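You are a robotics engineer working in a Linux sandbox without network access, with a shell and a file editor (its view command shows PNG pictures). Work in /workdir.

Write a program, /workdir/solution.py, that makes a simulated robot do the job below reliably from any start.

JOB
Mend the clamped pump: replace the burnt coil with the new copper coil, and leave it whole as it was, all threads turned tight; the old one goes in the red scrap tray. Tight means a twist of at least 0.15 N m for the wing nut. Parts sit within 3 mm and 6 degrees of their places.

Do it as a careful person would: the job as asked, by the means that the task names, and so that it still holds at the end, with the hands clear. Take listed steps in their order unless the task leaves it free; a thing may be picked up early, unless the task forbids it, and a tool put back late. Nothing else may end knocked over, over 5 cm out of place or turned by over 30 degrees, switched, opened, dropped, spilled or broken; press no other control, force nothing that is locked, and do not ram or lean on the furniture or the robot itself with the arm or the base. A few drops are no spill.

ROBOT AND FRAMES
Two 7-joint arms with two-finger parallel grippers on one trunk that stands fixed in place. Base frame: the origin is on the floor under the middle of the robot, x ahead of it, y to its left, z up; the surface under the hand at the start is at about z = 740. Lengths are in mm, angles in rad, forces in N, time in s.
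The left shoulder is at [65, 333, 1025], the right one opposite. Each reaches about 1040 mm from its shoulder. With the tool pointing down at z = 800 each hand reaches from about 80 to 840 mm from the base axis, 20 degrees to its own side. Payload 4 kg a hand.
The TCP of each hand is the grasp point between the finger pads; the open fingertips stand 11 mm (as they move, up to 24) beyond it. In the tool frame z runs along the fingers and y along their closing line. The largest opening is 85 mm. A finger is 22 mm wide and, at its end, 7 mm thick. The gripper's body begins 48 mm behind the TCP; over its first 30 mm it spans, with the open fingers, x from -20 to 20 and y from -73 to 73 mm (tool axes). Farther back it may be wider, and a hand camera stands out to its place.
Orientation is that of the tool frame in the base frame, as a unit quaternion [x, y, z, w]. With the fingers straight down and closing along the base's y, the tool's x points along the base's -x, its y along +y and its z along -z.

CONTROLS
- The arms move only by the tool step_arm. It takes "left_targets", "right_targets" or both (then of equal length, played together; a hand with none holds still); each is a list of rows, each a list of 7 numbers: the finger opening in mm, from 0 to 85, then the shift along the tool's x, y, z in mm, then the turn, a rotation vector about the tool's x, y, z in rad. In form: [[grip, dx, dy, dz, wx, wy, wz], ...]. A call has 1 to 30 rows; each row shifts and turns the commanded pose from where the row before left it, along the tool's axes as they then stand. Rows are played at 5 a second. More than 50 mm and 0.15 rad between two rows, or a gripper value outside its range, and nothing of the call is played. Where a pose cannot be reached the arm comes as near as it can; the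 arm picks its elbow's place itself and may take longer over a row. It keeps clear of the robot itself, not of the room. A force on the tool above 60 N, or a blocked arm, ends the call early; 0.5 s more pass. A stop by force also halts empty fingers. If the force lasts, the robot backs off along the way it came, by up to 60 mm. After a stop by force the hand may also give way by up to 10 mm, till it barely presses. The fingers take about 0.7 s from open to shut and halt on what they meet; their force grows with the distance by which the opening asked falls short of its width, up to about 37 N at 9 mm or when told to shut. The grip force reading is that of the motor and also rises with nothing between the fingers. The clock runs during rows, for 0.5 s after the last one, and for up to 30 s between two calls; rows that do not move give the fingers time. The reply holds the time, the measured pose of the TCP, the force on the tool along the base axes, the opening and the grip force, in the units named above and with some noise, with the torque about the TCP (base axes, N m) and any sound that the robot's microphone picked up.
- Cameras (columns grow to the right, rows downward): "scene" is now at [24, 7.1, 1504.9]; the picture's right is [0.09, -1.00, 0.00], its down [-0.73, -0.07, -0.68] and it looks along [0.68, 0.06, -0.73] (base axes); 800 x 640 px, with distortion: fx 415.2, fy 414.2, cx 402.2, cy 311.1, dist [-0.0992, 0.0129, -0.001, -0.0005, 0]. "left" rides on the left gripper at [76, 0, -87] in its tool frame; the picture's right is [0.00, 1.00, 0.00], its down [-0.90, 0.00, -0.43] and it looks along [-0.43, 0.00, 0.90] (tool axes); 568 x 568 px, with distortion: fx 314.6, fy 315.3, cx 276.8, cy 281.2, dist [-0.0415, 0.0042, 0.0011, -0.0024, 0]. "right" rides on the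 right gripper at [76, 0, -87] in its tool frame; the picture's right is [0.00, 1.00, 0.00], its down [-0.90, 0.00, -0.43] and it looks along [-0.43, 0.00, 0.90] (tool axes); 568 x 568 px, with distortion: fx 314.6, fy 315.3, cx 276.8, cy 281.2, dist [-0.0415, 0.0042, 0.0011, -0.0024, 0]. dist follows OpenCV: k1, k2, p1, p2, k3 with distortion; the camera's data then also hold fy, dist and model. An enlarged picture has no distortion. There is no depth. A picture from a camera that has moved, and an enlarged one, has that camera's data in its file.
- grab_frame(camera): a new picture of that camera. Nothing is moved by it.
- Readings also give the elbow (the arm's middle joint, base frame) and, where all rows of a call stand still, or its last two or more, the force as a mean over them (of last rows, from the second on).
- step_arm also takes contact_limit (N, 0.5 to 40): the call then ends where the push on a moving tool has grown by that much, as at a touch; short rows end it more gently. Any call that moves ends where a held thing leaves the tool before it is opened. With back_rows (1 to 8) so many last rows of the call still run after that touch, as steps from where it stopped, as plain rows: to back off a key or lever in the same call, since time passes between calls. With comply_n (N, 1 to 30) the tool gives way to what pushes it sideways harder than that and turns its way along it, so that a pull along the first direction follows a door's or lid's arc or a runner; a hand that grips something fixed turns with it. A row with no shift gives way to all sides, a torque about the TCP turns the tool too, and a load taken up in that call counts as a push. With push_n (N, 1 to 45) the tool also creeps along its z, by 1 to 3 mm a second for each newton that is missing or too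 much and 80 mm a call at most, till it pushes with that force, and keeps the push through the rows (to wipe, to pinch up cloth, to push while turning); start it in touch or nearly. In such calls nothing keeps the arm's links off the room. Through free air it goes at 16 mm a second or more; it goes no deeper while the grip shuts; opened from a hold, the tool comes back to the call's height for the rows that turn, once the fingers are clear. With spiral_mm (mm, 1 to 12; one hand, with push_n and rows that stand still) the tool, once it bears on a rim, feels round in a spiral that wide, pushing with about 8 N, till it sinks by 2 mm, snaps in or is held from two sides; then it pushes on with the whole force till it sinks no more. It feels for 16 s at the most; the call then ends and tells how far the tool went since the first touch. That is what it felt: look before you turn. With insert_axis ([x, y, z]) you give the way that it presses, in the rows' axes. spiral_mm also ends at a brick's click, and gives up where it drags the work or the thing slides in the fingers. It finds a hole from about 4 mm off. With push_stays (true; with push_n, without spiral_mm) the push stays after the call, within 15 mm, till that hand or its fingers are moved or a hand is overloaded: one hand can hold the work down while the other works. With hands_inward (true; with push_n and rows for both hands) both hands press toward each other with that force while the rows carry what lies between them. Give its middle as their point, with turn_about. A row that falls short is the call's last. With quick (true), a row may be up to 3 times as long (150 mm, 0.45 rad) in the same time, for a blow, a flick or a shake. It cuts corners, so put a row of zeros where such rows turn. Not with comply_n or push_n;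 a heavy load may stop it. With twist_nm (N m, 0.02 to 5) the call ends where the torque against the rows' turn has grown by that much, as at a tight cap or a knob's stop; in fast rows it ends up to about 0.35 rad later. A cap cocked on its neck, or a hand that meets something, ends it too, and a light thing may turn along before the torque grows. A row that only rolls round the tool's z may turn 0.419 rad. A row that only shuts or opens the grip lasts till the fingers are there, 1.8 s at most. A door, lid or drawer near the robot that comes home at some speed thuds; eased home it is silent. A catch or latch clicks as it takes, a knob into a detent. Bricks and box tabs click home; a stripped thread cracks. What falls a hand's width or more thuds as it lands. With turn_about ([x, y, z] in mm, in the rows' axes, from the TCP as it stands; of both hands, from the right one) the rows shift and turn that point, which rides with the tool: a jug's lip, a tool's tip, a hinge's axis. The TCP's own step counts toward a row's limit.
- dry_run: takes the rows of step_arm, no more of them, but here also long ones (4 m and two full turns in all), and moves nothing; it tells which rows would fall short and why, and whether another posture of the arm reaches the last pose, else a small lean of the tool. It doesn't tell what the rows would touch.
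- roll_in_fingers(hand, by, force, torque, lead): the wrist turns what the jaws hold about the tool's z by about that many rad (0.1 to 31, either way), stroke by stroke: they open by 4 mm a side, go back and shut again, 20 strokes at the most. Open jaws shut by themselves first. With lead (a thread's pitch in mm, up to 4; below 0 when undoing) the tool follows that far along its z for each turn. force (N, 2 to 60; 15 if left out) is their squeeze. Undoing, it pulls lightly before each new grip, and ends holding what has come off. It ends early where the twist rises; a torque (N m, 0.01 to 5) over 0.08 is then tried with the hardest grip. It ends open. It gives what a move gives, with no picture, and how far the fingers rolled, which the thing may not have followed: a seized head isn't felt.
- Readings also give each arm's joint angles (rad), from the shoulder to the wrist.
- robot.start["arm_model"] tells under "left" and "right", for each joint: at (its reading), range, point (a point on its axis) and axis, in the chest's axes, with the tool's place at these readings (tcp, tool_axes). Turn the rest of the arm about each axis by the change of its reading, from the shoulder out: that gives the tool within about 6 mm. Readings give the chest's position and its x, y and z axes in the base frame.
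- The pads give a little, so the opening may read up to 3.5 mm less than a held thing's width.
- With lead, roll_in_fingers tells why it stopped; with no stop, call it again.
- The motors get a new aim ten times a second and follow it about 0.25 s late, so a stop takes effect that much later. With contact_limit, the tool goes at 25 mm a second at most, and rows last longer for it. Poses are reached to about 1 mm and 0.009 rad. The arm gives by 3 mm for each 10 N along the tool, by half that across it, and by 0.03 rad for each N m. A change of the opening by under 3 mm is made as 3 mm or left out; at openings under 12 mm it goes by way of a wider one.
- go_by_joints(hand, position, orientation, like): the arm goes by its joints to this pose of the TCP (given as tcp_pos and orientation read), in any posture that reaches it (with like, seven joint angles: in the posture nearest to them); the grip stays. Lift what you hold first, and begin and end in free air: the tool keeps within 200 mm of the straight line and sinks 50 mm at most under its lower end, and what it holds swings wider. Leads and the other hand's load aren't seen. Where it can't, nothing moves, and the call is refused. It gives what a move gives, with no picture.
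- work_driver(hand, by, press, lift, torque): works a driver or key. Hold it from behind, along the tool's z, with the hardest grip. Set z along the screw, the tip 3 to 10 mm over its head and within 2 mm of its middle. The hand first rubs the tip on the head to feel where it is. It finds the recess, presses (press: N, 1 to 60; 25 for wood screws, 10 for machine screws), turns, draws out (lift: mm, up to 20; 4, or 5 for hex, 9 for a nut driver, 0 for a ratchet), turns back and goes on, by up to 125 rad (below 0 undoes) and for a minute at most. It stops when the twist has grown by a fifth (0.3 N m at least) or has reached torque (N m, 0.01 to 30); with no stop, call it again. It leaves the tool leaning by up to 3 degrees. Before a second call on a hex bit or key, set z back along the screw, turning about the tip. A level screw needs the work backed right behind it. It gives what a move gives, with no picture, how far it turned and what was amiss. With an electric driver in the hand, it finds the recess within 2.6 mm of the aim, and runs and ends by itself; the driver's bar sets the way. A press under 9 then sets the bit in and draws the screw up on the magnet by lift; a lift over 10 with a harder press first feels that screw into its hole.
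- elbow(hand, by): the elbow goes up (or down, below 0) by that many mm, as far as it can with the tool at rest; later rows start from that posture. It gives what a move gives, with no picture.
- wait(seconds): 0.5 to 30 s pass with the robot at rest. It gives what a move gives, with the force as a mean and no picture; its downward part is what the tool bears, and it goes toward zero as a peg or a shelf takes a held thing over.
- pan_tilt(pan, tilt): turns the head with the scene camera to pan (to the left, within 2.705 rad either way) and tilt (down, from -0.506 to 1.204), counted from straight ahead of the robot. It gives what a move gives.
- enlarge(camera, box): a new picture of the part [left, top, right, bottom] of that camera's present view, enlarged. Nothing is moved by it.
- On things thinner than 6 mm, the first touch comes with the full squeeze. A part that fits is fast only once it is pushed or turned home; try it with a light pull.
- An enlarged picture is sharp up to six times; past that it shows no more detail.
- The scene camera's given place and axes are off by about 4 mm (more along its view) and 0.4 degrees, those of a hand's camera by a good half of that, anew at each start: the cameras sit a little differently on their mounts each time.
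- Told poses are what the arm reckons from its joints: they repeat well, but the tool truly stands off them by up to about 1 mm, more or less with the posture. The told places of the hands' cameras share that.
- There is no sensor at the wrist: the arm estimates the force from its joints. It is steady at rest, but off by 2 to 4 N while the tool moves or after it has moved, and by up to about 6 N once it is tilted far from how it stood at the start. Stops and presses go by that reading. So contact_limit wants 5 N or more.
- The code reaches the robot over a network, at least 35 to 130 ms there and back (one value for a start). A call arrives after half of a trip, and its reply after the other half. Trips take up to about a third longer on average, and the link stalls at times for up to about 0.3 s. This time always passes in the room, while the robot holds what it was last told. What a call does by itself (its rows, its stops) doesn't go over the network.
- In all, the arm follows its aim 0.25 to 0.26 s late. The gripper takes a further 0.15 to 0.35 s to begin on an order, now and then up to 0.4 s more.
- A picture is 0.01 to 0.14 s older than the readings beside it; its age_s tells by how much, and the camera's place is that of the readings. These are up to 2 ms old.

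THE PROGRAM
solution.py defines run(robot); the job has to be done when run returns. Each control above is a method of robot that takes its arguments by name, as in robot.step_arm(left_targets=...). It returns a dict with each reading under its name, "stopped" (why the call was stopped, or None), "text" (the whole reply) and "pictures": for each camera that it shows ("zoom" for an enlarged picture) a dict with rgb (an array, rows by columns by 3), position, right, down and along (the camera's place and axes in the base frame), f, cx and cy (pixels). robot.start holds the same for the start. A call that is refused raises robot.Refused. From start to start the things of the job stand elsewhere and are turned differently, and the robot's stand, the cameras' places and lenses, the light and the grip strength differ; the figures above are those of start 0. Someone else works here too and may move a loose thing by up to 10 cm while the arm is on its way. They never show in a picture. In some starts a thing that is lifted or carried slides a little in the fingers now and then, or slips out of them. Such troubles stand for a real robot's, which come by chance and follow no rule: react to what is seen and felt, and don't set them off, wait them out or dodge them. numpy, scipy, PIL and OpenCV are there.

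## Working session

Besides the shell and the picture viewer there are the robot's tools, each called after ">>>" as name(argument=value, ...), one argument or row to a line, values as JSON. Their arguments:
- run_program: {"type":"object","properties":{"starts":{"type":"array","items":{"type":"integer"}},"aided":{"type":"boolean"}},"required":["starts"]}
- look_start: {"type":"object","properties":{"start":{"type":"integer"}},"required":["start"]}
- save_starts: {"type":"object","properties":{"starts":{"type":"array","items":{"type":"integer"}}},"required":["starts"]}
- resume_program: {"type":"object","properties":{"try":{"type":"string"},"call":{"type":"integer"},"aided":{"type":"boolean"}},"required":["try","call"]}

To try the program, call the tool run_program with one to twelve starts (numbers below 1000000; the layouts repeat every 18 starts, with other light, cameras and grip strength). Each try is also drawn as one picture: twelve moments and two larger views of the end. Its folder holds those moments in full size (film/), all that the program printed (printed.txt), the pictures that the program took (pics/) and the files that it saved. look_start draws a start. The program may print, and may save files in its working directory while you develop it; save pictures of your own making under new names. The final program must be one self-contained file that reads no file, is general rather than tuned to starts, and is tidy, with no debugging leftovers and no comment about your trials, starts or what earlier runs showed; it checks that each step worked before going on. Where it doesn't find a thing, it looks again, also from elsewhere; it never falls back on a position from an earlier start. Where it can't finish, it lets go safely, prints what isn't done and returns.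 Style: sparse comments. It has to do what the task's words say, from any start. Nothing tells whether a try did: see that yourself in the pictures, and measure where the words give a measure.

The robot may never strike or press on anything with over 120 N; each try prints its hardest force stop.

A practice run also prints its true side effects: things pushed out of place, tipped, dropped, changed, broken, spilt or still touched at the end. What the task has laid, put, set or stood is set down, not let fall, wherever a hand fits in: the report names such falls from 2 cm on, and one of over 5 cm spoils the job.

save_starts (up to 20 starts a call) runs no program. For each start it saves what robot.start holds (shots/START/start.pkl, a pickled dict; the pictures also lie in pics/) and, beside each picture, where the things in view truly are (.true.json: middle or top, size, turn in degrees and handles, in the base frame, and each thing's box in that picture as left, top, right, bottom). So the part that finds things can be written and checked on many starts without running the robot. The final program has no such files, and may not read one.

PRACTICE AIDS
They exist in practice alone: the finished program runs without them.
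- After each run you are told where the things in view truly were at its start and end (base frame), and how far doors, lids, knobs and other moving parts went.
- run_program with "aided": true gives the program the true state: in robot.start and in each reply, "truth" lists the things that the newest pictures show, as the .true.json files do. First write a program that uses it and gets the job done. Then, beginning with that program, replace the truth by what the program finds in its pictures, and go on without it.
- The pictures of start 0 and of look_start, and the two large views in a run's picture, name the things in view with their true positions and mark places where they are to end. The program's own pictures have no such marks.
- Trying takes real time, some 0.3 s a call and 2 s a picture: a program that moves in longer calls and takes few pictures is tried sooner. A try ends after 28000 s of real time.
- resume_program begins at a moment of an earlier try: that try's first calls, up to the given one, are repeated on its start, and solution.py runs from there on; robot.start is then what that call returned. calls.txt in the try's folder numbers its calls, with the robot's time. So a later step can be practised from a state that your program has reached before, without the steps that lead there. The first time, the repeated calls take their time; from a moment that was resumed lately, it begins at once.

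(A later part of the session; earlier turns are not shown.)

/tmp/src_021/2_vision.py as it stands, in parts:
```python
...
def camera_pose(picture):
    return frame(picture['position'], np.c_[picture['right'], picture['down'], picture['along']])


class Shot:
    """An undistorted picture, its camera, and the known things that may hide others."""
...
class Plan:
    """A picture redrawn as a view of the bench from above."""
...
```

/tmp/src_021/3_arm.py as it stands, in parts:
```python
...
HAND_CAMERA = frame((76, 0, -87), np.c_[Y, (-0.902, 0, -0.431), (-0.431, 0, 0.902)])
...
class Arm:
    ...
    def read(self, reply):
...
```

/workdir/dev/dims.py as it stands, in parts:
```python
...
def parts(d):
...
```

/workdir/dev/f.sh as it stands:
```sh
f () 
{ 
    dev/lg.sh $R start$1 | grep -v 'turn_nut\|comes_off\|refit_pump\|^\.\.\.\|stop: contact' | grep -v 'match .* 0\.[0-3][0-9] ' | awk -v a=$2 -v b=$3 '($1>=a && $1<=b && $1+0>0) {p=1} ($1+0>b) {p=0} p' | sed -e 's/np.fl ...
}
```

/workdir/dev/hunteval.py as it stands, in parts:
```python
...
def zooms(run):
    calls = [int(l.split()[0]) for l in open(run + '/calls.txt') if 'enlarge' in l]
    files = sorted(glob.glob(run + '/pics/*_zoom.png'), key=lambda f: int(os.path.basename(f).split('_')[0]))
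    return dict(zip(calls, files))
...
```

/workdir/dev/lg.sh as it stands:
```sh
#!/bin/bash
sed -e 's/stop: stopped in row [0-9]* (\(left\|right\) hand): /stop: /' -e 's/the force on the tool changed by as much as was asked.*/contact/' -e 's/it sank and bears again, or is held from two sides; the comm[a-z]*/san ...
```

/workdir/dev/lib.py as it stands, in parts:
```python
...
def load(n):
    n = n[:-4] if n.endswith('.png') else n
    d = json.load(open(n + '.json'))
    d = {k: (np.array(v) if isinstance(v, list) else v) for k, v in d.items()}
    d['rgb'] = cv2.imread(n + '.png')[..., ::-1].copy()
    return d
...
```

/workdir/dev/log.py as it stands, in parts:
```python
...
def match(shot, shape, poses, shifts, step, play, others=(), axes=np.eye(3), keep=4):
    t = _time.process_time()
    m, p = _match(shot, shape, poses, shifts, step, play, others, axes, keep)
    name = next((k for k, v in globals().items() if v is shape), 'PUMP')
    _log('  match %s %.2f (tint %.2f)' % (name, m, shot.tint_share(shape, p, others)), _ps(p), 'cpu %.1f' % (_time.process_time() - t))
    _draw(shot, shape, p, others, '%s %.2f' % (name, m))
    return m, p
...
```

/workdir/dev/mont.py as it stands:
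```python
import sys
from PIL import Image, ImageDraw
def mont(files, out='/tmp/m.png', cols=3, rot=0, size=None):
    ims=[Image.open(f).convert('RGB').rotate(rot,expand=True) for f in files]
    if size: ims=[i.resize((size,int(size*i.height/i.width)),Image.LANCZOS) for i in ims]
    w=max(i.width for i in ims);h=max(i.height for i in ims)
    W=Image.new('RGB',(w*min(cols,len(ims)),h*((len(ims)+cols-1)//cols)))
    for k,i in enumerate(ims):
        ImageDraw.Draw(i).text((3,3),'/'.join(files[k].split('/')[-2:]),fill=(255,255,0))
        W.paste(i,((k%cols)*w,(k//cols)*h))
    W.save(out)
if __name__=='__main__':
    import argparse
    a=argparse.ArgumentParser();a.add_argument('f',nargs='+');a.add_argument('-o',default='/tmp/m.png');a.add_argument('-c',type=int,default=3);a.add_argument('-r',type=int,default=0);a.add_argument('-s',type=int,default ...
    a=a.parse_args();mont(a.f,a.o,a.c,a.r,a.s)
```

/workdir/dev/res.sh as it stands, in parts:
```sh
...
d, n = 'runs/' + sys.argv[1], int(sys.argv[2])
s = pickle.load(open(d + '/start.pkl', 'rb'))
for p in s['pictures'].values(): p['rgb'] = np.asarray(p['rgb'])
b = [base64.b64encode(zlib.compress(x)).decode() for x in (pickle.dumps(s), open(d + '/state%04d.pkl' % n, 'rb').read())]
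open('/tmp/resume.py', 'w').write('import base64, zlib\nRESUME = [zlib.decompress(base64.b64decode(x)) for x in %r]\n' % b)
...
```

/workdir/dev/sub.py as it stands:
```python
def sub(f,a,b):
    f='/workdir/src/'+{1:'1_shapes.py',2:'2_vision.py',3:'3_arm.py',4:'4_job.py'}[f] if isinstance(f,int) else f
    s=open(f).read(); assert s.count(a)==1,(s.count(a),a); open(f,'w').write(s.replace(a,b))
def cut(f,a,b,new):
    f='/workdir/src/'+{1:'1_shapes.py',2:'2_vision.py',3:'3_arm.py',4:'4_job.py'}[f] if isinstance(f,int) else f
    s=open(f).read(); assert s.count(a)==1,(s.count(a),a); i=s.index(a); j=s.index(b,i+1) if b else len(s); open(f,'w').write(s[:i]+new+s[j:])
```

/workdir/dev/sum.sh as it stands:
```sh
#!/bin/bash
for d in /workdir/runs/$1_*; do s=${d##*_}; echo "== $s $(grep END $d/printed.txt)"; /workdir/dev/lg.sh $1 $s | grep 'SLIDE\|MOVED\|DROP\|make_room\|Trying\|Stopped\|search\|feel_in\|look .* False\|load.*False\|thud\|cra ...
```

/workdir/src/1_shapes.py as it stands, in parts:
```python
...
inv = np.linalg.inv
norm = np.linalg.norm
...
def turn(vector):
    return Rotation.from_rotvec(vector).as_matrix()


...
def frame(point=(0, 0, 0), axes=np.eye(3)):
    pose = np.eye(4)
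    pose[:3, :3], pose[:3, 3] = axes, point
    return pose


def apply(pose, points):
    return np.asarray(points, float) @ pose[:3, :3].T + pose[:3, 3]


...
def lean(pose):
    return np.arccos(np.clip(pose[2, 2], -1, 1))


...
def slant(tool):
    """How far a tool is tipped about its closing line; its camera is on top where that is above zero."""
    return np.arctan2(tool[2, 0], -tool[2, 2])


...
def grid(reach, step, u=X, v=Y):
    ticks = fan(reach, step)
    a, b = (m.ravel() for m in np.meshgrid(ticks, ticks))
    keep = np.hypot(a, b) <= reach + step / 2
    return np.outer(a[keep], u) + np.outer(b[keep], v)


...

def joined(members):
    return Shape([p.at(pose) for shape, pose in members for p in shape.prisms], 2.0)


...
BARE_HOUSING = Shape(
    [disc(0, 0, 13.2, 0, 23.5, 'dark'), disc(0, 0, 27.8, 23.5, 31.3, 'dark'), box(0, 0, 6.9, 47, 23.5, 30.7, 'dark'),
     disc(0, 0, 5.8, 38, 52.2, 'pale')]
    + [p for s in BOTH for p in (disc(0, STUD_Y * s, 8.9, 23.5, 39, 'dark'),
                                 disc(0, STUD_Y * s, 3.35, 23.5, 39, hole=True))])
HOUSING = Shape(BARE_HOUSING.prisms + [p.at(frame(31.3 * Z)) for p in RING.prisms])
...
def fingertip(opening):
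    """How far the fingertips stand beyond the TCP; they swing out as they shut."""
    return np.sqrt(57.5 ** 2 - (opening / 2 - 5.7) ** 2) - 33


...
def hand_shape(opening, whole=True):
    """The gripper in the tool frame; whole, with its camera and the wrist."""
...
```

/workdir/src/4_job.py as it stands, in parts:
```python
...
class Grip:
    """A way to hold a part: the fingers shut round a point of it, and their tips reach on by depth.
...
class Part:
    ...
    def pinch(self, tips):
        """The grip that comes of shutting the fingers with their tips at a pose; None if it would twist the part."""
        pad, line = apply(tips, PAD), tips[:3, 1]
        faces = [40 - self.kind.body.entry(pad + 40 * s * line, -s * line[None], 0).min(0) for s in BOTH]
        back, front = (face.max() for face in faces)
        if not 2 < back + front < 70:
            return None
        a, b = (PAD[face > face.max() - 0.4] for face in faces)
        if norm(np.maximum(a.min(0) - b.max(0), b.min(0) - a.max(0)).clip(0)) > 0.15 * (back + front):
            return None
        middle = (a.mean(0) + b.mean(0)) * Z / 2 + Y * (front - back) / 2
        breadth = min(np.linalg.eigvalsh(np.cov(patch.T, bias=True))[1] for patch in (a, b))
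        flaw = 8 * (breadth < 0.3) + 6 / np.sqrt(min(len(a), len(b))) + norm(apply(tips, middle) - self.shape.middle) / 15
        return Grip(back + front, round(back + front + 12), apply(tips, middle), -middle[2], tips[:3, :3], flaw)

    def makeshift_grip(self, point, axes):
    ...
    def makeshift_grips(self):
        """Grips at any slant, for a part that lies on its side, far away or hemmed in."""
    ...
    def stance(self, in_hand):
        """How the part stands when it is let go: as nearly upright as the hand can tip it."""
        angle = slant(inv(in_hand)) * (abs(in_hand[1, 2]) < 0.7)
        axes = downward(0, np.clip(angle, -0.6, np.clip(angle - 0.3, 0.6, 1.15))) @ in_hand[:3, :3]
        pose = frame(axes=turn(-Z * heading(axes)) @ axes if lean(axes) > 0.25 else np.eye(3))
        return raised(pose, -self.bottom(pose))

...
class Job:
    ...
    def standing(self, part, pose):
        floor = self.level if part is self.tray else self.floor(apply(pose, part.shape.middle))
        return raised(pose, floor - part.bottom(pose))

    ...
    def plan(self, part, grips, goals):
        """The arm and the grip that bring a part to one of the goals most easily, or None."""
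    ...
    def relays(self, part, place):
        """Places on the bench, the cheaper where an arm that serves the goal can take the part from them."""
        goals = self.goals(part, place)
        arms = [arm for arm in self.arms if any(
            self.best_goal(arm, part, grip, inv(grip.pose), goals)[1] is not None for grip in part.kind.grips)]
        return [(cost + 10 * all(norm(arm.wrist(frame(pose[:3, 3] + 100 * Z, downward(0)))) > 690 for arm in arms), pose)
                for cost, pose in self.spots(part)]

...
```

```bash
cd /workdir && R=023; source dev/f.sh; f 16 282 332 | cut -c1-130; f 16 380 445 | grep 'HOUSING\|load' | cut -c1-130; f 16 590 632 | grep 'HOUSING\|load\|RING' | cut -c1-130; f 0 420 500 | grep 'HOUSING\|load\|plan' | cut -c1-130
```

```text
282 DROP rotor housing from [-18.5 14.4 156.9] rest [-165.2 -21.3 19.6] foot -26 tilt 57 went 151
Trying again: the rotor housing slipped out of the fingers.
283 search rotor housing
284 hunt_on_pump left rotor housing
290 match HOUSING 0.54 (tint 0.80) [539.9 215.4 752.3] y-144.8 l58.2
290 search rotor housing -> bench [539.9 215.4 752.3] y35.2 l58.2 TRUE [552.0, 229.0] foot 714.0 y42.0 t57
290 deliver terminal bridge bench
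290 plan terminal bridge -> 2 128 left w34.0 flaw 0.0 low 0 slant 0 roll 0 -> lean 0
290 take left terminal bridge
294 match BRIDGE 0.86 (tint 0.99) [717.5 250.5 803.6] y-0.3 l0.0
294 look left terminal bridge -> True [717.5 250.5 803.6] y-0.3 l0.0 TRUE [718.0, 250.0] foot 802.0 y0.0 t0
298 shut_on left terminal bridge -> 34.0 [718.1 251.1 828.7] j [ 0.2 1. 0.2 0.8 -0.2 1.3 1.5] TRUE [718.0, 250.0] foot 802.0 y0.0 
299 set_down left bench
303 match BRIDGE 0.78 (tint 0.86) [534.5 397.6 780.4] y0.4 l0.5
303 look_at_load left -> True slid [0.8 0.4 0.3] [-0.1 0.3 -0.2] [534.5 397.6 780.4] y0.4 l0.5 TRUE [535.0, 398.0] foot 779.0 y0.0
305 lower left 5 -> gap 0.2 off [ 0.3 -0.6] TRUE [536.0, 397.0] foot 740.0 y0.0 t0
307 let_go left bench -> Mz 0.00
308 match BRIDGE 0.87 (tint 0.83) [535.2 397.1 741.3] y-0.2 l0.0
308 look left terminal bridge -> True [535.2 397.1 741.3] y-0.2 l0.0 TRUE [536.0, 397.0] foot 740.0 y0.0 t0
308 tell_coils
311 deliver burnt coil tray
311 plan burnt coil -> 20 108 left w38.0 flaw 0.0 low 0 slant 11 roll 0 -> lean 0
311 take left burnt coil
315 match BURNT_COIL 0.88 (tint 0.99) [717.4 228.7 765.2] y0.1 l0.1
315 look left burnt coil -> True [717.4 228.7 765.2] y0.1 l0.1 TRUE [718.0, 229.0] foot 764.0 y0.0 t0
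320 shut_on left burnt coil -> 38.0 [717.5 232. 802.1] j [ 0.1 1.1 0.2 0.9 -0.4 1.2 1.7] TRUE [718.0, 229.0] foot 764.0 y0.0 t0
321 set_down left tray
325 match BURNT_COIL 0.86 (tint 0.99) [736.5 55.8 814.5] y11.9 l0.1
325 look_at_load left -> True slid [-0.5 0.5 0.3] [ 0.2 -0.2 -0.1] [736.5 55.8 814.5] y11.9 l0.1 TRUE [737.0, 55.0] foot 814.0 y12
326 match TRAY 0.80 (tint 0.98) [725.3 51.3 741.3] y161.4 l0.0
326 look left scrap tray -> True [725.3 51.3 741.3] y161.4 l0.0 TRUE [726.0, 51.0] foot 740.0 y71.0 t0
329 lower left 5 -> gap 0.0 off [ 0.5 -0.3] TRUE [727.0, 51.0] foot 744.0 y11.0 t0
331 let_go left tray -> Mz 0.01
332 match BURNT_COIL 0.92 (tint 0.97) [725.5 51.5 745.2] y11.6 l0.0
332 look left burnt coil -> True [725.5 51.5 745.2] y11.6 l0.0 TRUE [727.0, 51.0] foot 744.0 y11.0 t0
332 deliver new coil seat
332 plan new coil -> 20 2 left w38.0 flaw 0.0 low 0 slant 11 roll -0 -> lean 0
332 take left new coil
385 match HOUSING 0.49 (tint 0.71) [540.4 215.7 751.4] y35.5 l58.0
395 match HOUSING 0.48 (tint 0.81) [522.3 462.8 780.2] y6.0 l8.0
395 match HOUSING 0.40 (tint 0.74) [511. 452.2 788.2] y0.6 l38.8
395 look_at_load left -> False slid [7.1 0.1 1.5] [ 0.2 -7.9 -6. ] [522.3 462.8 780.2] y6.0 l8.0 TRUE [522.0, 463.0] foot 778.0 y-
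400 match HOUSING 0.63 (tint 0.74) [518.9 463.2 741.4] y-8.5 l0.0
405 match HOUSING 0.50 (tint 0.76) [519.1 463.1 741.3] y-8.5 l0.0
405 match HOUSING 0.50 (tint 0.75) [518.9 463.8 740.3] y-8.5 l0.9
413 match HOUSING 0.48 (tint 0.81) [716.3 249. 897. ] y1.9 l0.4
413 match HOUSING 0.48 (tint 0.81) [716.3 249. 897. ] y1.9 l0.4
413 look_at_load left -> False slid [ 0.1 0.3 -0.1] [-0.2 0.4 -2. ] [716.3 249. 897. ] y1.9 l0.4 TRUE [717.0, 250.0] foot 895.0 y2
416 match HOUSING 0.52 (tint 0.78) [517.7 418.6 780.5] y0.3 l0.5
416 look_at_load left -> True slid [-0.5 0.4 0. ] [-0.1 0.2 -2.1] [517.7 418.6 780.5] y0.3 l0.5 TRUE [518.0, 419.0] foot 778.0 y0.
421 match HOUSING 0.56 (tint 0.88) [517.7 417.1 741.3] y-0.2 l0.0
421 match HOUSING 0.65 (tint 0.87) [517.4 418.2 740.1] y-0.2 l1.3
427 match HOUSING 0.56 (tint 0.85) [518. 417.2 741.3] y-0.2 l0.0
427 match HOUSING 0.60 (tint 0.89) [517.6 418.2 740. ] y-0.2 l1.3
436 match HOUSING 0.45 (tint 0.82) [716.3 248.4 898. ] y-0.1 l0.8
436 match HOUSING 0.45 (tint 0.82) [716.3 248.4 898. ] y-0.1 l0.8
436 look_at_load left -> False slid [ 0.7 0.6 -0.2] [-0.2 0.7 0.1] [716.3 248.4 898. ] y-0.1 l0.8 TRUE [717.0, 249.0] foot 896.0 y
439 match HOUSING 0.51 (tint 0.76) [518.2 419.2 780.2] y0.4 l0.9
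439 match HOUSING 0.51 (tint 0.76) [518.2 419.2 780.2] y0.4 l0.9
439 look_at_load left -> False slid [0.2 0.3 0.3] [-0.1 0.2 -0. ] [518.2 419.2 780.2] y0.4 l0.9 TRUE [519.0, 419.0] foot 778.0 y0.
444 match HOUSING 0.56 (tint 0.88) [517.7 416.8 741.4] y0.3 l0.0
444 match HOUSING 0.62 (tint 0.90) [517.4 417.9 740.3] y0.3 l1.3
445 match HOUSING 0.56 (tint 0.88) [517.7 416.9 741.3] y0.3 l0.0
445 match HOUSING 0.62 (tint 0.88) [517.3 418. 740.2] y0.3 l1.5
590 match HOUSING 0.60 (tint 0.89) [517.7 417.2 741.3] y0.2 l0.0
591 match HOUSING 0.59 (tint 0.88) [517.7 417.3 741.4] y0.2 l0.0
591 match HOUSING 0.60 (tint 0.89) [517.7 417.8 740.9] y0.2 l0.7
601 match HOUSING 0.49 (tint 0.84) [717.8 248.6 898.8] y-0.2 l0.5
601 match HOUSING 0.49 (tint 0.84) [717.8 248.6 898.8] y-0.2 l0.5
601 look_at_load left -> False slid [0.3 0.5 0.1] [0.1 0.4 0.2] [717.8 248.6 898.8] y-0.2 l0.5 TRUE [718.0, 249.0] foot 897.0 y0.0
604 match HOUSING 0.53 (tint 0.81) [518.4 418.8 780.4] y-0.3 l0.4
604 look_at_load left -> True slid [-0.4 0.2 0.2] [0.2 0.1 0.5] [518.4 418.8 780.4] y-0.3 l0.4 TRUE [519.0, 419.0] foot 778.0 y0.0
609 match HOUSING 0.54 (tint 0.92) [517.9 418.4 741.4] y0.2 l0.0
609 match HOUSING 0.59 (tint 0.92) [517.8 419. 740.8] y0.2 l0.9
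610 match HOUSING 0.56 (tint 0.92) [517.9 418.4 741.4] y0.2 l0.0
610 match HOUSING 0.58 (tint 0.92) [518. 419. 740.8] y0.2 l0.9
618 match HOUSING 0.56 (tint 0.82) [717.5 248.5 898.6] y0.3 l0.4
618 look_at_load left -> True slid [0.8 0.6 0.1] [ 0.2 -0.2 0.1] [717.5 248.5 898.6] y0.3 l0.4 TRUE [718.0, 249.0] foot 897.0 y0.0
629 match HOUSING 0.62 (tint 0.95) [716.6 249.6 814.6] y0.2 l0.2
632 match RING 0.92 (tint 0.95) [716.7 249.3 846.7] y-0.6 l1.3
430 match HOUSING 0.54 (tint 0.61) [461.4 201.3 750.6] y-179.3 l57.3
430 plan rotor housing -> 290 128 left w55.7 flaw 1.0 low 0 slant 29 roll 25 -> lean 0
434 match HOUSING 0.50 (tint 0.67) [460.9 201.3 750.5] y0.6 l57.4
443 match HOUSING 0.42 (tint 0.67) [467.8 404.3 779.4] y45.1 l0.5
443 match HOUSING 0.41 (tint 0.66) [467.9 404.8 779.3] y45.3 l0.2
443 look_at_load left -> False slid [ 0.4 -0.4 0.2] [ 0.1 0.6 -0. ] [467.8 404.3 779.4] y45.1 l0.5 TRUE [468.0, 406.0] foot 779.0 
448 match HOUSING 0.50 (tint 0.67) [467.4 406. 739.5] y45.0 l0.0
448 match HOUSING 0.50 (tint 0.67) [467.3 406. 739.2] y45.1 l0.3
448 plan rotor housing -> 2 1 left w56.0 flaw 0.0 low 0 slant -0 roll -0 -> lean 0
454 match HOUSING 0.50 (tint 0.53) [467.8 406.1 739.5] y45.1 l0.0
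454 match HOUSING 0.51 (tint 0.52) [468.5 405.3 738.2] y45.1 l1.5
464 match HOUSING 0.48 (tint 0.55) [669.2 201.1 895.5] y0.7 l0.4
464 match HOUSING 0.48 (tint 0.55) [669.2 201.1 895.5] y0.7 l0.4
464 look_at_load left -> False slid [0.5 0.1 0.4] [ 0.1 0.2 -0.3] [669.2 201.1 895.5] y0.7 l0.4 TRUE [669.0, 201.0] foot 895.0 y0.
467 match HOUSING 0.49 (tint 0.50) [534.4 367.6 779.6] y-0.1 l0.3
467 match HOUSING 0.49 (tint 0.50) [534.4 367.6 779.6] y-0.1 l0.3
467 look_at_load left -> False slid [0.6 0.1 0.3] [ 0.2 0.3 -0.2] [534.4 367.6 779.6] y-0.1 l0.3 TRUE [535.0, 368.0] foot 780.0 y0
472 match HOUSING 0.46 (tint 0.52) [536. 367.6 739.6] y0.3 l0.0
472 match HOUSING 0.48 (tint 0.53) [535.7 366.9 738.8] y0.4 l1.2
472 plan rotor housing -> 2 1 left w56.0 flaw 0.0 low 0 slant -0 roll -0 -> lean 0
473 match HOUSING 0.48 (tint 0.52) [535.8 367.7 739.5] y0.3 l0.0
473 match HOUSING 0.45 (tint 0.54) [535.6 367.4 739.2] y0.3 l0.6
483 match HOUSING 0.46 (tint 0.53) [668.4 199.3 894.4] y0.5 l0.2
483 match HOUSING 0.46 (tint 0.53) [668.4 199.3 894.4] y0.5 l0.2
483 look_at_load left -> False slid [-0.3 0.1 0.8] [ 0. 0.4 -0.3] [668.4 199.3 894.4] y0.5 l0.2 TRUE [669.0, 199.0] foot 894.0 y0.
486 match HOUSING 0.50 (tint 0.51) [534.8 367.8 780.1] y0.0 l0.3
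486 match HOUSING 0.50 (tint 0.51) [534.8 367.8 780.1] y0.0 l0.3
486 look_at_load left -> False slid [ 0.2 -0.1 0.4] [-0. 0.3 -0.2] [534.8 367.8 780.1] y0.0 l0.3 TRUE [535.0, 368.0] foot 780.0 y0
491 match HOUSING 0.49 (tint 0.53) [535.7 367.5 739.6] y-0.0 l0.0
491 match HOUSING 0.47 (tint 0.52) [535.5 367. 738.9] y0.0 l0.9
491 plan rotor housing -> 2 1 left w56.0 flaw 0.0 low 0 slant -0 roll -0 -> lean 0
492 match HOUSING 0.47 (tint 0.53) [535.9 367.3 739.6] y0.0 l0.0
492 match HOUSING 0.47 (tint 0.54) [535.6 366.4 738.6] y0.0 l1.5
```

```bash
cd /workdir && python3 dev/mont.py runs/023_start16/v0385.jpg runs/023_start16/v0405.jpg runs/023_start16/v0436.jpg runs/023_start16/v0632.jpg runs/023_start0/v0434.jpg runs/023_start0/v0454.jpg runs/023_start2/v0630.jpg runs/023_start2/v0656.jpg runs/023_start2/v0756.jpg runs/023_start5/v0429.jpg runs/023_start8/v0398.jpg runs/023_start7/v0640.jpg -c 4 -s 400 -o /tmp/m.png
```

```text
(no output)
```

View /tmp/m.png

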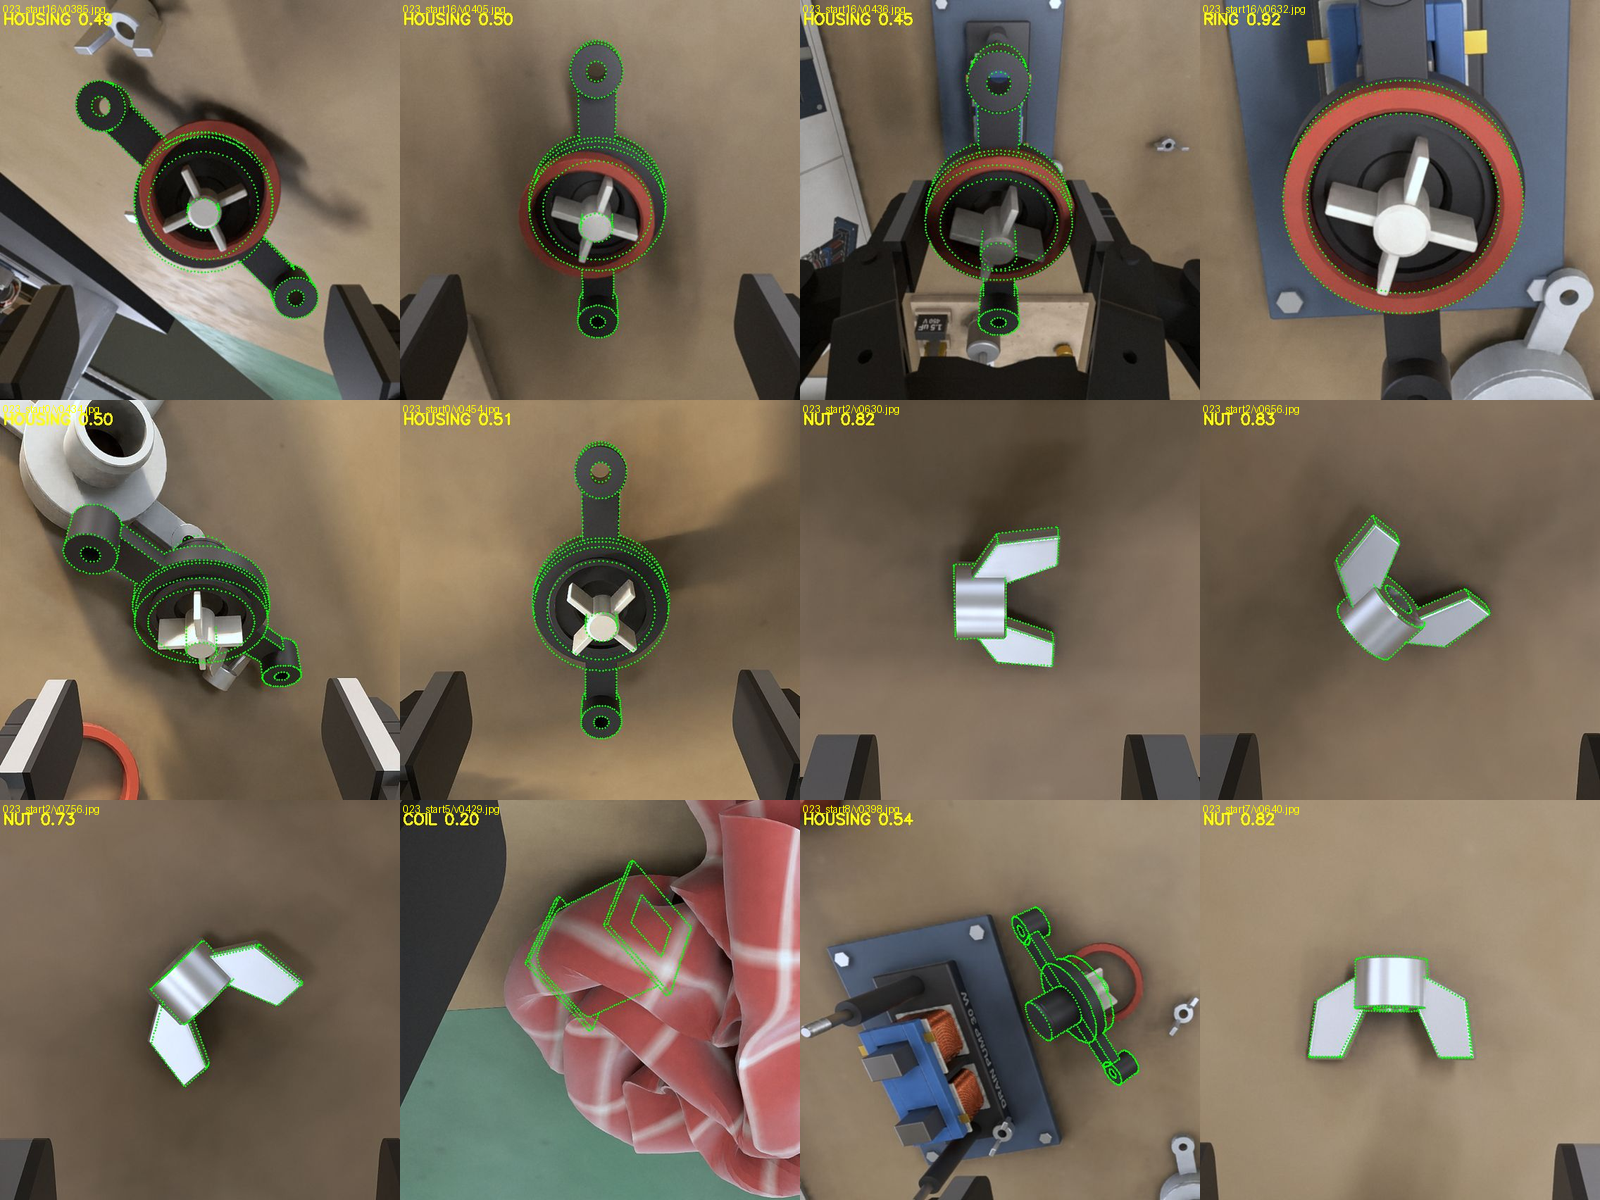

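```bash
cd /workdir && for s in 2 8 11 16; do echo "== $s"; dev/lg.sh 023 start$s | grep -v 'turn_nut\|refit\|match' | grep -B7 -A3 'met something' | sed -e 's/^ *\([0-9]*\) [0-9.]* /\1 /' -e 's/ j \[[^]]*\]//' | cut -c1-140 | head -26; done
```

```text
== 2
212 take left left wing nut
215 look left left wing nut -> True [667.8 153.2 863.7] y81.4 l2.0 TRUE [668.0, 153.0] foot 864.0 y81.0 t0
215 unscrew left left wing nut
219 shut_on left left wing nut -> 3.2 [668.2 152.4 900.3] TRUE [668.0, 153.0] foot 864.0 y81.0 t0
Trying again: the left wing nut slipped out of the fingers.
220 search left wing nut
221 stop: the held thing left the tool; the commanded pose is now the 
Trying again: the left hand met something on its way.
221 search left wing nut
225 hunt_on_pump left left wing nut
228 search left wing nut -> pump [667.7 154.5 863.2] y-106.5 l1.5 TRUE [668.0, 153.0] foot 864.0 y73.0 t0
--
346 hunt_on_pump left burnt coil
350 search burnt coil -> seat [668.1 79.3 764.8] y-0.3 l0.5 TRUE [669.0, 79.0] foot 764.0 y0.0 t0
350 plan burnt coil -> 20 108 None
350 plan burnt coil -> 392 108 left w38.0 flaw 0.6 low 1 slant 14 roll -0 -> lean 0
350 take left burnt coil
355 look left burnt coil -> True [667.9 79.4 764. ] y-0.0 l0.2 TRUE [669.0, 79.0] foot 764.0 y0.0 t0
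359 stop: contact
Trying again: the left hand met something on its way.
359 plan burnt coil -> 20 108 None
359 plan burnt coil -> 392 108 None
359 plan burnt coil -> 412 128 left w38.0 flaw 0.0 low 0 slant -0 roll -0 -> lean 0
== 8
260 plan terminal bridge -> 2 128 left w34.0 flaw 0.0 low 0 slant 0 roll 0 -> lean 0
260 take left terminal bridge
265 look left terminal bridge -> True [618.6 150.1 802.4] y0.2 l0.2 TRUE [618.0, 150.0] foot 802.0 y0.0 t0
268 shut_on left terminal bridge -> 34.0 [617.9 150.3 828.2] TRUE [618.0, 150.0] foot 802.0 y0.0 t0
269 set_down left bench
272 stop: the held thing left the tool; the commanded pose is now the ['heard: thud'] 
272 TRUE SLIDE terminal bridge [ -8.7 -42.3 138.9] tilt 0 foot 740.0
Trying again: the left hand met something on its way.
272 set_down left bench
273 TRUE SLIDE terminal bridge [ 0.8 -1.2 -99.9] tilt 0 foot 740.0
Trying again: the terminal bridge slipped out of the fingers.
== 11
438 check_ring
440 look left seal ring -> True [617.5 149.5 845. ] y0.2 l0.2 TRUE [618.0, 150.0] foot 844.0 y1.0 t0
440 deliver cover seat
440 plan cover -> 280 128 left w56.1 flaw 1.6 low 0 slant 43 roll -24 -> lean 0
440 take left cover
444 look left cover -> True [516. 273. 769.2] y-134.2 l90.1 TRUE [512.0, 251.0] foot 719.0 y248.0 t90
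445 stop: contact
Trying again: the left hand met something on its way.
445 plan cover -> 232 128 left w56.0 flaw 2.1 low 0 slant 43 roll -7 -> lean 0
445 take left cover
449 look left cover -> True [516.1 273. 769.1] y-134.0 l90.0 TRUE [512.0, 251.0] foot 719.0 y248.0 t90
--
913 search left wing nut
996 search left wing nut -> bench [757. 295.3 746.5] y71.5 l89.9 TRUE [766.0, 296.0] foot 735.0 y179.0 t90
996 plan left wing nut -> 192 128 left w18.0 flaw 2.7 low 1 slant 0 roll -0 -> lean 90
996 take left left wing nut
1001 look left left wing nut -> True [757.1 294.7 746.6] y70.8 l90.4 TRUE [766.0, 296.0] foot 735.0 y179.0 t90
1006 stop: contact
1006 TRUE MOVED pump leaflet [ 7. -2. 0. -1.3] since 1005
Trying again: the left hand met something on its way.
1006 plan left wing nut -> 202 128 left w26.7 flaw 3.2 low 1 slant 0 roll 0 -> lean 90
1006 take left left wing nut
1007 TRUE MOVED pump leaflet [3. 0. 0. 0.] since 1006
== 16
834 plan right wing nut -> 412 128 left w30.2 flaw 2.8 low 1 slant 43 roll 0 -> lean 0
834 take left right wing nut
837 TRUE MOVED rotor housing [3. 0. 0. 0.] since 836
837 TRUE MOVED volute cover [-7. -1. 1. 0.7] since 836
839 look left right wing nut -> True [564.6 148.8 743.7] y-1.3 l89.7 TRUE [568.0, 158.0] foot 735.0 y72.0 t90
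840 stop: contact
840 TRUE MOVED volute cover [ 2. 1. 0. -0.7] since 839
Trying again: the left hand met something on its way.
840 plan right wing nut -> 230 128 left w29.6 flaw 10.8 low 1 slant -14 roll -0 -> lean 17
840 take left right wing nut
841 TRUE MOVED volute cover [ 7. 1. -1. 0.] since 840
```

```bash
cd /workdir && cat >> dev/lib.py <<'E'
import os, re
class _R:
    Refused = Exception
    def __init__(s, start): s.start = start
def job_at(run, call):
    d = '/workdir/runs/' + run
    n = max(int(f[5:9]) for f in os.listdir(d) if f.startswith('state') and int(f[5:9]) <= call)
    st = pickle.load(open(d + '/state%04d.pkl' % n, 'rb'))
    job = Job(_R(pickle.load(open(d + '/start.pkl', 'rb'))))
    shape = Plan.POINTS.shape[:2]; un = lambda a: np.unpackbits(a)[:shape[0] * shape[1]].reshape(shape)
    job.pump, job.level, job.bare, job.clutter = st['pump'], st['level'], un(st['bare']), un(st['clutter']) > 0
    if st['ring'] and job.ring not in job.parts: job.parts.append(job.ring)
    for p in job.parts: p.__dict__.update(st['parts'].get(p.name, {}))
    for a, s in zip(job.arms, st['arms']): a.camera.mount, a.calibrated, a.opening, a.resting = s
    return job
def shot_at(run, call, job=None, side=0, opening=None):
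    d = '/workdir/runs/' + run
    calls = [int(l.split()[0]) for l in open(d + '/calls.txt') if 'enlarge' in l]
    pic = load(sorted(glob.glob(d + '/pics/*_zoom.png'))[calls.index(call)])
    job = job or job_at(run, call); cam = job.arms[side].camera
    return Shot(pic, cam.mount, cam.gains, [] if opening is None else [(hand_shape(opening, False), camera_pose(pic) @ inv(HAND_CAMERA))])
def logged(run, pattern):
    """call and pose of logged matches"""
    out = []
    for l in open('/workdir/runs/' + run + '/printed.txt'):
        m = re.match(r' *(\d+) .*match (\w+) ([\d.]+) \(tint [\d.]+\) \[(.*)\] y(\S+) l(\S+)', l)
        if m and m[2] == pattern: out.append((int(m[1]), float(m[3]), np.array(m[4].split(), float), float(m[5]), float(m[6])))
    return out
E
cat > /tmp/h.py <<'E'
exec(open('/workdir/dev/lib.py').read())
for run in ['022_start1', '022_start4', '021_start8', '021_start16', '023_start0', '023_start16', '023_start12']:
    seen = set(); row = []
    for call, m, p, y, l in logged(run, 'HOUSING'):
        if call in seen or l > 3 or m < 0.4 or len(seen) > 7: continue
        seen.add(call)
        held = p[2] > 770 and abs(p[2] - 813) > 4
        shot = shot_at(run, call, opening=56 if held else 75)
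        pose = frame(p, turn(Z * np.radians(y)))
        r = [match(shot, s, [pose], grid(3, 1.5), 1.5, (1, 1, 1, .01, .02, .03)) for s in (HOUSING, BARE_HOUSING)]
        row.append('%s%.2f/%.2f(%.1f)' % ('h' if held else '', r[0][0], r[1][0], norm(r[0][1][:2, 3] - r[1][1][:2, 3])))
    print(run, ' '.join(row))
E
python3 /tmp/h.py
```

```text
022_start1 0.80/0.62(0.1) h0.70/0.65(0.1) 0.83/0.67(0.1) 0.81/0.65(0.2) h0.67/0.65(0.3) 0.78/0.60(0.1)
022_start4 0.81/0.61(0.1) h0.74/0.67(0.2) 0.82/0.67(0.1) 0.82/0.67(0.0) 0.83/0.71(0.1) 0.79/0.64(0.1) h0.71/0.67(0.3) 0.75/0.59(0.2)
021_start8 0.79/0.62(0.1) h0.70/0.59(0.1) 0.84/0.68(0.1) 0.84/0.69(0.1) h0.72/0.62(0.2) 0.79/0.60(0.1)
021_start16 0.79/0.60(0.0) h0.68/0.61(0.2) 0.82/0.64(0.1) 0.81/0.65(0.1) h0.68/0.54(0.2) 0.75/0.56(0.2)
023_start0 0.72/0.55(0.1) h0.75/0.70(0.1) 0.82/0.65(0.1) 0.81/0.65(0.1) h0.40/0.54(0.0) 0.51/0.71(0.1) 0.50/0.75(0.2) h0.48/0.68(0.1)
023_start16 0.25/0.25(0.0) 0.00/0.00(0.0) 0.00/0.00(0.0) h0.08/0.08(3.5) h0.00/0.00(0.0) 0.00/0.00(0.0) 0.00/0.00(0.0) h0.00/0.00(0.0)
023_start12 0.78/0.59(0.0) h0.68/0.64(0.2) 0.82/0.64(0.1) 0.78/0.50(0.3) 0.51/0.71(0.2) 0.47/0.73(0.1) h0.41/0.66(0.2) h0.44/0.68(0.2)
```

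```bash
cd /workdir && sed -i "s|sorted(glob.glob(d + '/pics/\*_zoom.png'))|sorted(glob.glob(d + '/pics/*_zoom.png'), key=lambda f: int(os.path.basename(f).split('_')[0]))|" dev/lib.py; grep -rl "impeller" runs/0*/pics/*.json shots 2>/dev/null | head -3; grep -rh -o '"name": "pump impeller"[^}]*}' --include=*.json . 2>/dev/null | head -2; grep -rh "impeller" runs/00*/printed.txt | head -3 | cut -c1-400; R=023; source dev/f.sh; f 8 398 560 | grep -v match | cut -c1-140 | head -60
```

```text
398 search rotor housing -> bench [542.3 130.4 780.9] y0.4 l130.2 TRUE [527.0, 127.0] foot 724.0 y21.0 t130
398 plan rotor housing -> 414 128 left w26.4 flaw 1.7 low 0 slant -0 roll -0 -> lean 96
398 take left rotor housing
402 look left rotor housing -> True [541.9 130.6 781.5] y0.2 l130.6 TRUE [527.0, 127.0] foot 724.0 y21.0 t130
405 shut_on left rotor housing -> 26.0 [534.4 128.8 788.6] j [ 0.4 0.8 0.1 1.6 -0. 0.8 -0.6] TRUE [525.0, 127.0] foot 725.0 y21.0 t131
406 set_down left bench
410 look_at_load left -> True slid [-2. 0.5 0.4] [ 0. -0.6 0.7] [341.4 31.2 811.3] y0.3 l95.5 TRUE [322.0, 27.0] foot 767.0 y15.0 t97
412 lower left 5 -> gap -0.9 off [ 0.4 -0.4] TRUE [323.0, 28.0] foot 726.0 y15.0 t96
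414 let_go left bench -> Mz -0.23
414 search rotor housing
438 search rotor housing -> bench [346.6 32.6 766.3] y-0.4 l89.2 TRUE [327.0, 27.0] foot 724.0 y13.0 t90
438 plan rotor housing -> 278 128 left w52.4 flaw 0.8 low 0 slant -0 roll -0 -> lean 89
438 take left rotor housing
442 look left rotor housing -> True [346.4 32.3 768. ] y-1.1 l89.6 TRUE [327.0, 27.0] foot 724.0 y13.0 t90
Trying again: the fingers missed the rotor housing.
450 plan rotor housing -> 268 128 left w52.3 flaw 0.8 low 0 slant 0 roll -0 -> lean 90
450 take left rotor housing
454 look left rotor housing -> True [337.1 29.8 767.6] y-1.1 l88.8 TRUE [318.0, 25.0] foot 724.0 y14.0 t90
Trying again: the fingers missed the rotor housing.
459 plan rotor housing -> 272 128 left w26.4 flaw 1.7 low 0 slant -0 roll 30 -> lean 23
459 take left rotor housing
465 look left rotor housing -> True [326.5 27.1 767.9] y-0.5 l89.3 TRUE [307.0, 22.0] foot 724.0 y14.0 t90
471 shut_on left rotor housing -> 26.5 [318.4 16.3 781.9] j [ 0.6 1. -0.7 1.5 0.7 1.4 1.4] TRUE [307.0, 22.0] foot 724.0 y14.0 t90
472 set_down left bench
477 look_at_load left -> False slid [0.7 0.5 0.4] [-0.1 0.7 0.2] [343.3 33.4 784.7] y-89.8 l22.0 TRUE [345.0, 40.0] foot 768.0 y269.0 t24
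479 lower left 5 -> gap -0.4 off [0.1 0.2] TRUE [344.0, 40.0] foot 727.0 y269.0 t24
481 let_go left bench -> Mz 0.06
482 look left rotor housing -> False [342.6 32.7 745. ] y-89.8 l0.0 TRUE [340.0, 25.0] foot 710.0 y263.0 t56
482 search rotor housing
514 search rotor housing -> bench [336.7 8.6 751.3] y-87.8 l57.9 TRUE [340.0, 25.0] foot 710.0 y263.0 t56
514 plan rotor housing -> 276 128 left w55.7 flaw 1.0 low 0 slant -43 roll 20 -> lean 0
514 take left rotor housing
518 look left rotor housing -> True [335. 9.1 751.2] y-88.3 l55.7 TRUE [340.0, 25.0] foot 710.0 y263.0 t56
523 shut_on left rotor housing -> 54.1 [345.3 40.7 776.4] j [ 0.3 0.8 0.1 2.2 -1.5 0.8 0.3] TRUE [341.0, 24.0] foot 710.0 y263.0 t56
524 set_down left bench
528 look_at_load left -> False slid [ 0. -0. -0.] [-0. 0. -0.] [341.9 32.9 780.2] y-89.9 l0.1 TRUE [342.0, 33.0] foot 778.0 y270.0 t1
530 lower left 5 -> gap 1.3 off [-0.3 0.3] TRUE [342.0, 33.0] foot 739.0 y270.0 t1
532 let_go left bench -> Mz -0.03
533 look left rotor housing -> True [343.3 33. 740.3] y-89.8 l0.0 TRUE [343.0, 32.0] foot 740.0 y270.0 t0
533 plan rotor housing -> 2 1 left w56.0 flaw 0.0 low 0 slant -0 roll 0 -> lean 0
533 take left rotor housing
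538 look left rotor housing -> True [343.7 32.5 740.3] y-89.9 l0.0 TRUE [343.0, 32.0] foot 740.0 y270.0 t0
543 shut_on left rotor housing -> 55.9 [343.3 32.9 777.7] j [ 0.9 0.7 0.2 2. -0.2 0.5 -0.6] TRUE [343.0, 33.0] foot 740.0 y270.0 t1
544 insert left
547 look_at_load left -> False slid [0. 0. 0.] [0. 0. 0.] [619.9 149.3 896.6] y-0.2 l0.3 TRUE [620.0, 148.0] foot 897.0 y0.0 t1
Trying again: the rotor housing has shifted in the fingers.
547 set_down left bench
550 look_at_load left -> False slid [0. 0. 0.] [0. 0. 0.] [358. 83.9 780.4] y0.4 l0.1 TRUE [358.0, 83.0] foot 780.0 y0.0 t1
552 lower left 5 -> gap -0.7 off [-0.2 -1.1] TRUE [357.0, 81.0] foot 739.0 y0.0 t1
554 let_go left bench -> Mz -0.02
555 look left rotor housing -> True [357.9 81.1 740.3] y-0.1 l0.0 TRUE [357.0, 81.0] foot 740.0 y0.0 t0
555 plan rotor housing -> 2 1 left w56.0 flaw 0.0 low 0 slant -0 roll 0 -> lean 0
555 take left rotor housing
559 look left rotor housing -> True [357.7 80.6 740.3] y-0.2 l0.0 TRUE [357.0, 81.0] foot 740.0 y0.0 t0
```

```bash
cd /workdir && cat /tmp/feas.py | head -40; python3 - <<'E'
exec(open('/workdir/dev/sub.py').read())
sub(1, """def joined(members):""", """def joined(members):""")
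sub(4, """        if norm(np.maximum(a.min(0) - b.max(0), b.min(0) - a.max(0)).clip(0)) > 0.15 * (back + front):
            return None
        middle = (a.mean(0) + b.mean(0)) * Z / 2 + Y * (front - back) / 2
        breadth = min(np.linalg.eigvalsh(np.cov(patch.T, bias=True))[1] for patch in (a, b))
        flaw = 8 * (breadth < 0.3) + 6 / np.sqrt(min(len(a), len(b))) + norm(apply(tips, middle) - self.shape.middle) / 15
        return Grip(back + front, round(back + front + 12), apply(tips, middle), -middle[2], tips[:3, :3], flaw)
""", """        skew = norm(np.maximum(a.min(0) - b.max(0), b.min(0) - a.max(0)).clip(0)) / (back + front)
        if skew > 0.33:
            return None
        middle = (a.mean(0) + b.mean(0)) * Z / 2 + Y * (front - back) / 2
        point = apply(tips, middle)
        brink = any(np.abs(patch[:, 0]).min() > 7 or patch[:, 2].min() > -1 for patch in (a, b))
        flaw = 6 * brink + 5 * skew + 5 / np.sqrt(min(len(a), len(b))) + norm(point - self.shape.middle) / 15
        return Grip(back + front, round(back + front + 12), point, -middle[2], tips[:3, :3], flaw)
""")
E
cat > /tmp/nut.py <<'E'
exec(open('/workdir/dev/lib.py').read())
job = job_at('023_start2', 597); nut = job.nuts[0]
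for tilt, roll in [(90, 19.5), (90, -19.5), (120, 0), (180, 0), (44, 90)]:
  for yaw in (0, 70, 160, 250):
    nut.pose = job.standing(nut, frame((520, -100, 0), turn(Z * np.radians(yaw)) @ turn(X * np.radians(tilt)) @ turn(Z * np.radians(roll)))); nut.place = 'bench'
    t = time.time(); grips = nut.makeshift_grips(); r = job.plan(nut, nut.kind.grips + grips, job.relays(nut, 'seat'))
    g = r[1]; tool = nut.pose @ g.pose
    tips = g.pose @ frame(Z * fingertip(g.width))
    print(tilt, roll, yaw, len(grips), r[0].side, 'w%.1f flaw %.1f low %d slant %.0f roll %.0f -> lean %.0f' % (g.width, g.flaw, g.low, np.degrees(slant(tool)), np.degrees(np.arcsin(tool[2, 1])), np.degrees(lean(nut.stance(inv(g.pose))))), 'pt', g.point, 'tips', tips[:3, 3], 'h %.1f' % ((nut.pose @ tips)[2, 3] - job.level), '%.1fs' % (time.time() - t))
E
python3 /tmp/nut.py
```

```text
exec(open('/workdir/dev/lib.py').read())
from multiprocessing import Pool
class R:
    class Refused(Exception): pass
    start = pickle.load(open('/workdir/shots/3/start.pkl','rb'))
def one(a):
    name, tilt, roll, seed = a
    rng = np.random.default_rng(seed)
    j = Job(R)
    for arm in j.arms: arm.calibrated = True
    j.set_pump(frame([(668,100,740),(718,250,740),(618,-50,740)][seed % 3]))
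    j.bare = np.ones(Plan.POINTS.shape[:2], np.uint8); j.bare[Plan.POINTS[..., 0] < j.pump[0, 3] - 400] = 0; j.bare[Plan.POINTS[..., 0] > j.pump[0, 3] + 150] = 0; j.clutter = j.bare == 0
    j.new.seat = j.burnt.seat
    order = [j.nuts[0], j.nuts[1], j.cover, j.housing, j.bridge, j.burnt]
    part = dict(nut=j.nuts[0], cover=j.cover, housing=j.housing, bridge=j.bridge, coil=j.burnt)[name]
    for p in order[:order.index(part) + 1]: p.place = None
    while True:
        xy = rng.uniform(-1, 1, 2) * (70 + 2 * part.shape.radius, 100 + 2 * part.shape.radius)
        pose = j.standing(part, frame(apply(j.pump, (*xy, 0)), turn(Z * rng.uniform(0, 6.3)) @ turn(X * np.radians(tilt)) @ turn(Z * np.radians(roll))))
        if j.assembly().gaps(apply(inv(j.pump) @ pose, part.shape.points)).min() > -0.1: break
    part.pose, part.place = pose, 'bench'
    t = time.time(); goals = j.spots(part); grips = part.kind.grips + part.makeshift_grips()
    c = j.plan(part, grips, goals)
    if c is None: return '%s t%d at %s NONE' % (name, tilt, xy.round())
    arm, g = c
    return '%s t%d at %s %s w%.0f f%.1f s%.0f -> l%.0f (%.0fs)' % (name, tilt, xy.round(), arm.side[0], g.width, g.flaw, np.degrees(slant(pose @ g.pose)), np.degrees(lean(part.stance(inv(g.pose)))), time.time() - t)
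work = [('nut', 120, 0, s) for s in range(30)] + [('nut', 0, 0, s) for s in range(9)] + [(n, t, r, s) for n, t, r in (('coil', 90, 0), ('housing', 58, 90), ('cover', 120, -90)) for s in range(9)]
with Pool(2) as p: print('\n'.join(p.map(one, work, 1)))
90 19.5 0 538 left w29.6 flaw 3.7 low 1 slant 0 roll -4 -> lean 24 pt [0.   0.31 9.9 ] tips [-1.36 -4.77  9.9 ] h 1.8 4.4s
90 19.5 70 538 left w29.6 flaw 3.7 low 1 slant 0 roll -4 -> lean 24 pt [0.   0.31 9.9 ] tips [-1.36 -4.77  9.9 ] h 1.8 3.9s
90 19.5 160 538 left w28.9 flaw 3.5 low 1 slant -29 roll -4 -> lean 17 pt [1.17 4.01 5.88] tips [0.17 0.28 3.77] h 7.0 4.0s
90 19.5 250 538 left w20.3 flaw 3.9 low 1 slant -14 roll 11 -> lean 17 pt [5.11 2.05 8.31] tips [ 2.79 -1.97  7.12] h 5.8 3.4s
90 -19.5 0 538 left w20.3 flaw 3.9 low 1 slant -14 roll -10 -> lean 17 pt [-5.11  2.05  8.31] tips [-2.79 -1.97  7.12] h 5.8 3.5s
90 -19.5 70 538 left w29.6 flaw 3.7 low 1 slant 0 roll 4 -> lean 24 pt [-0.    0.31  9.9 ] tips [ 1.36 -4.77  9.9 ] h 1.8 3.5s
90 -19.5 160 538 left w28.9 flaw 3.5 low 1 slant -29 roll 4 -> lean 17 pt [-1.17  4.01  5.88] tips [-0.17  0.28  3.77] h 7.0 4.1s
90 -19.5 250 538 left w28.9 flaw 3.5 low 1 slant -29 roll 4 -> lean 17 pt [-1.17  4.01  5.88] tips [-0.17  0.28  3.77] h 7.0 3.1s
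120 0 0 572 left w30.3 flaw 2.3 low 1 slant -14 roll 0 -> lean 40 pt [ 0.   -1.14 10.22] tips [ 0.   -2.32 10.55] h 3.0 3.8s
120 0 70 572 left w30.3 flaw 2.2 low 1 slant 0 roll 0 -> lean 54 pt [-0.   -1.28 13.79] tips [-0.   -3.01 14.79] h 0.3 3.6s
120 0 160 572 left w29.9 flaw 2.2 low 1 slant -29 roll -0 -> lean 25 pt [-0.    0.06  7.2 ] tips [ 0.   -1.29  7.23] h 5.6 3.5s
120 0 250 572 left w30.3 flaw 2.3 low 1 slant -14 roll 0 -> lean 40 pt [-0.   -1.14 10.22] tips [-0.   -2.32 10.55] h 3.0 3.4s
180 0 0 360 left w13.5 flaw 1.4 low 1 slant 0 roll -0 -> lean 114 pt [-0.   0.   4.8] tips [ 0.  -0.  17.2] h 0.8 3.5s
180 0 70 360 left w13.5 flaw 1.4 low 1 slant 0 roll -0 -> lean 114 pt [-0.   0.   4.8] tips [ 0.  -0.  17.2] h 0.8 3.6s
180 0 160 360 left w13.5 flaw 1.4 low 1 slant -0 roll -0 -> lean 114 pt [-0.   0.   4.8] tips [ 0.  -0.  17.2] h 0.8 3.6s
180 0 250 360 left w13.5 flaw 1.4 low 1 slant 0 roll -0 -> lean 114 pt [-0.   0.   4.8] tips [ 0.  -0.  17.2] h 0.8 3.6s
44 90 0 668 left w13.5 flaw 1.3 low 0 slant 0 roll 0 -> lean 0 pt [-4.3  0.   8.6] tips [-6.95  0.    5.86] h 4.0 4.1s
44 90 70 668 left w13.5 flaw 1.3 low 0 slant -0 roll 0 -> lean 0 pt [-4.3 -0.   8.6] tips [-6.95 -0.    5.86] h 4.0 4.2s
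44 90 160 668 left w13.5 flaw 1.3 low 0 slant -0 roll 0 -> lean 0 pt [-4.3 -0.   8.6] tips [-6.95 -0.    5.86] h 4.0 4.2s
44 90 250 668 left w13.5 flaw 1.4 low 0 slant 14 roll -0 -> lean 0 pt [-3.28 -0.    7.29] tips [-4.95 -0.    4.36] h 4.4 4.0s
```

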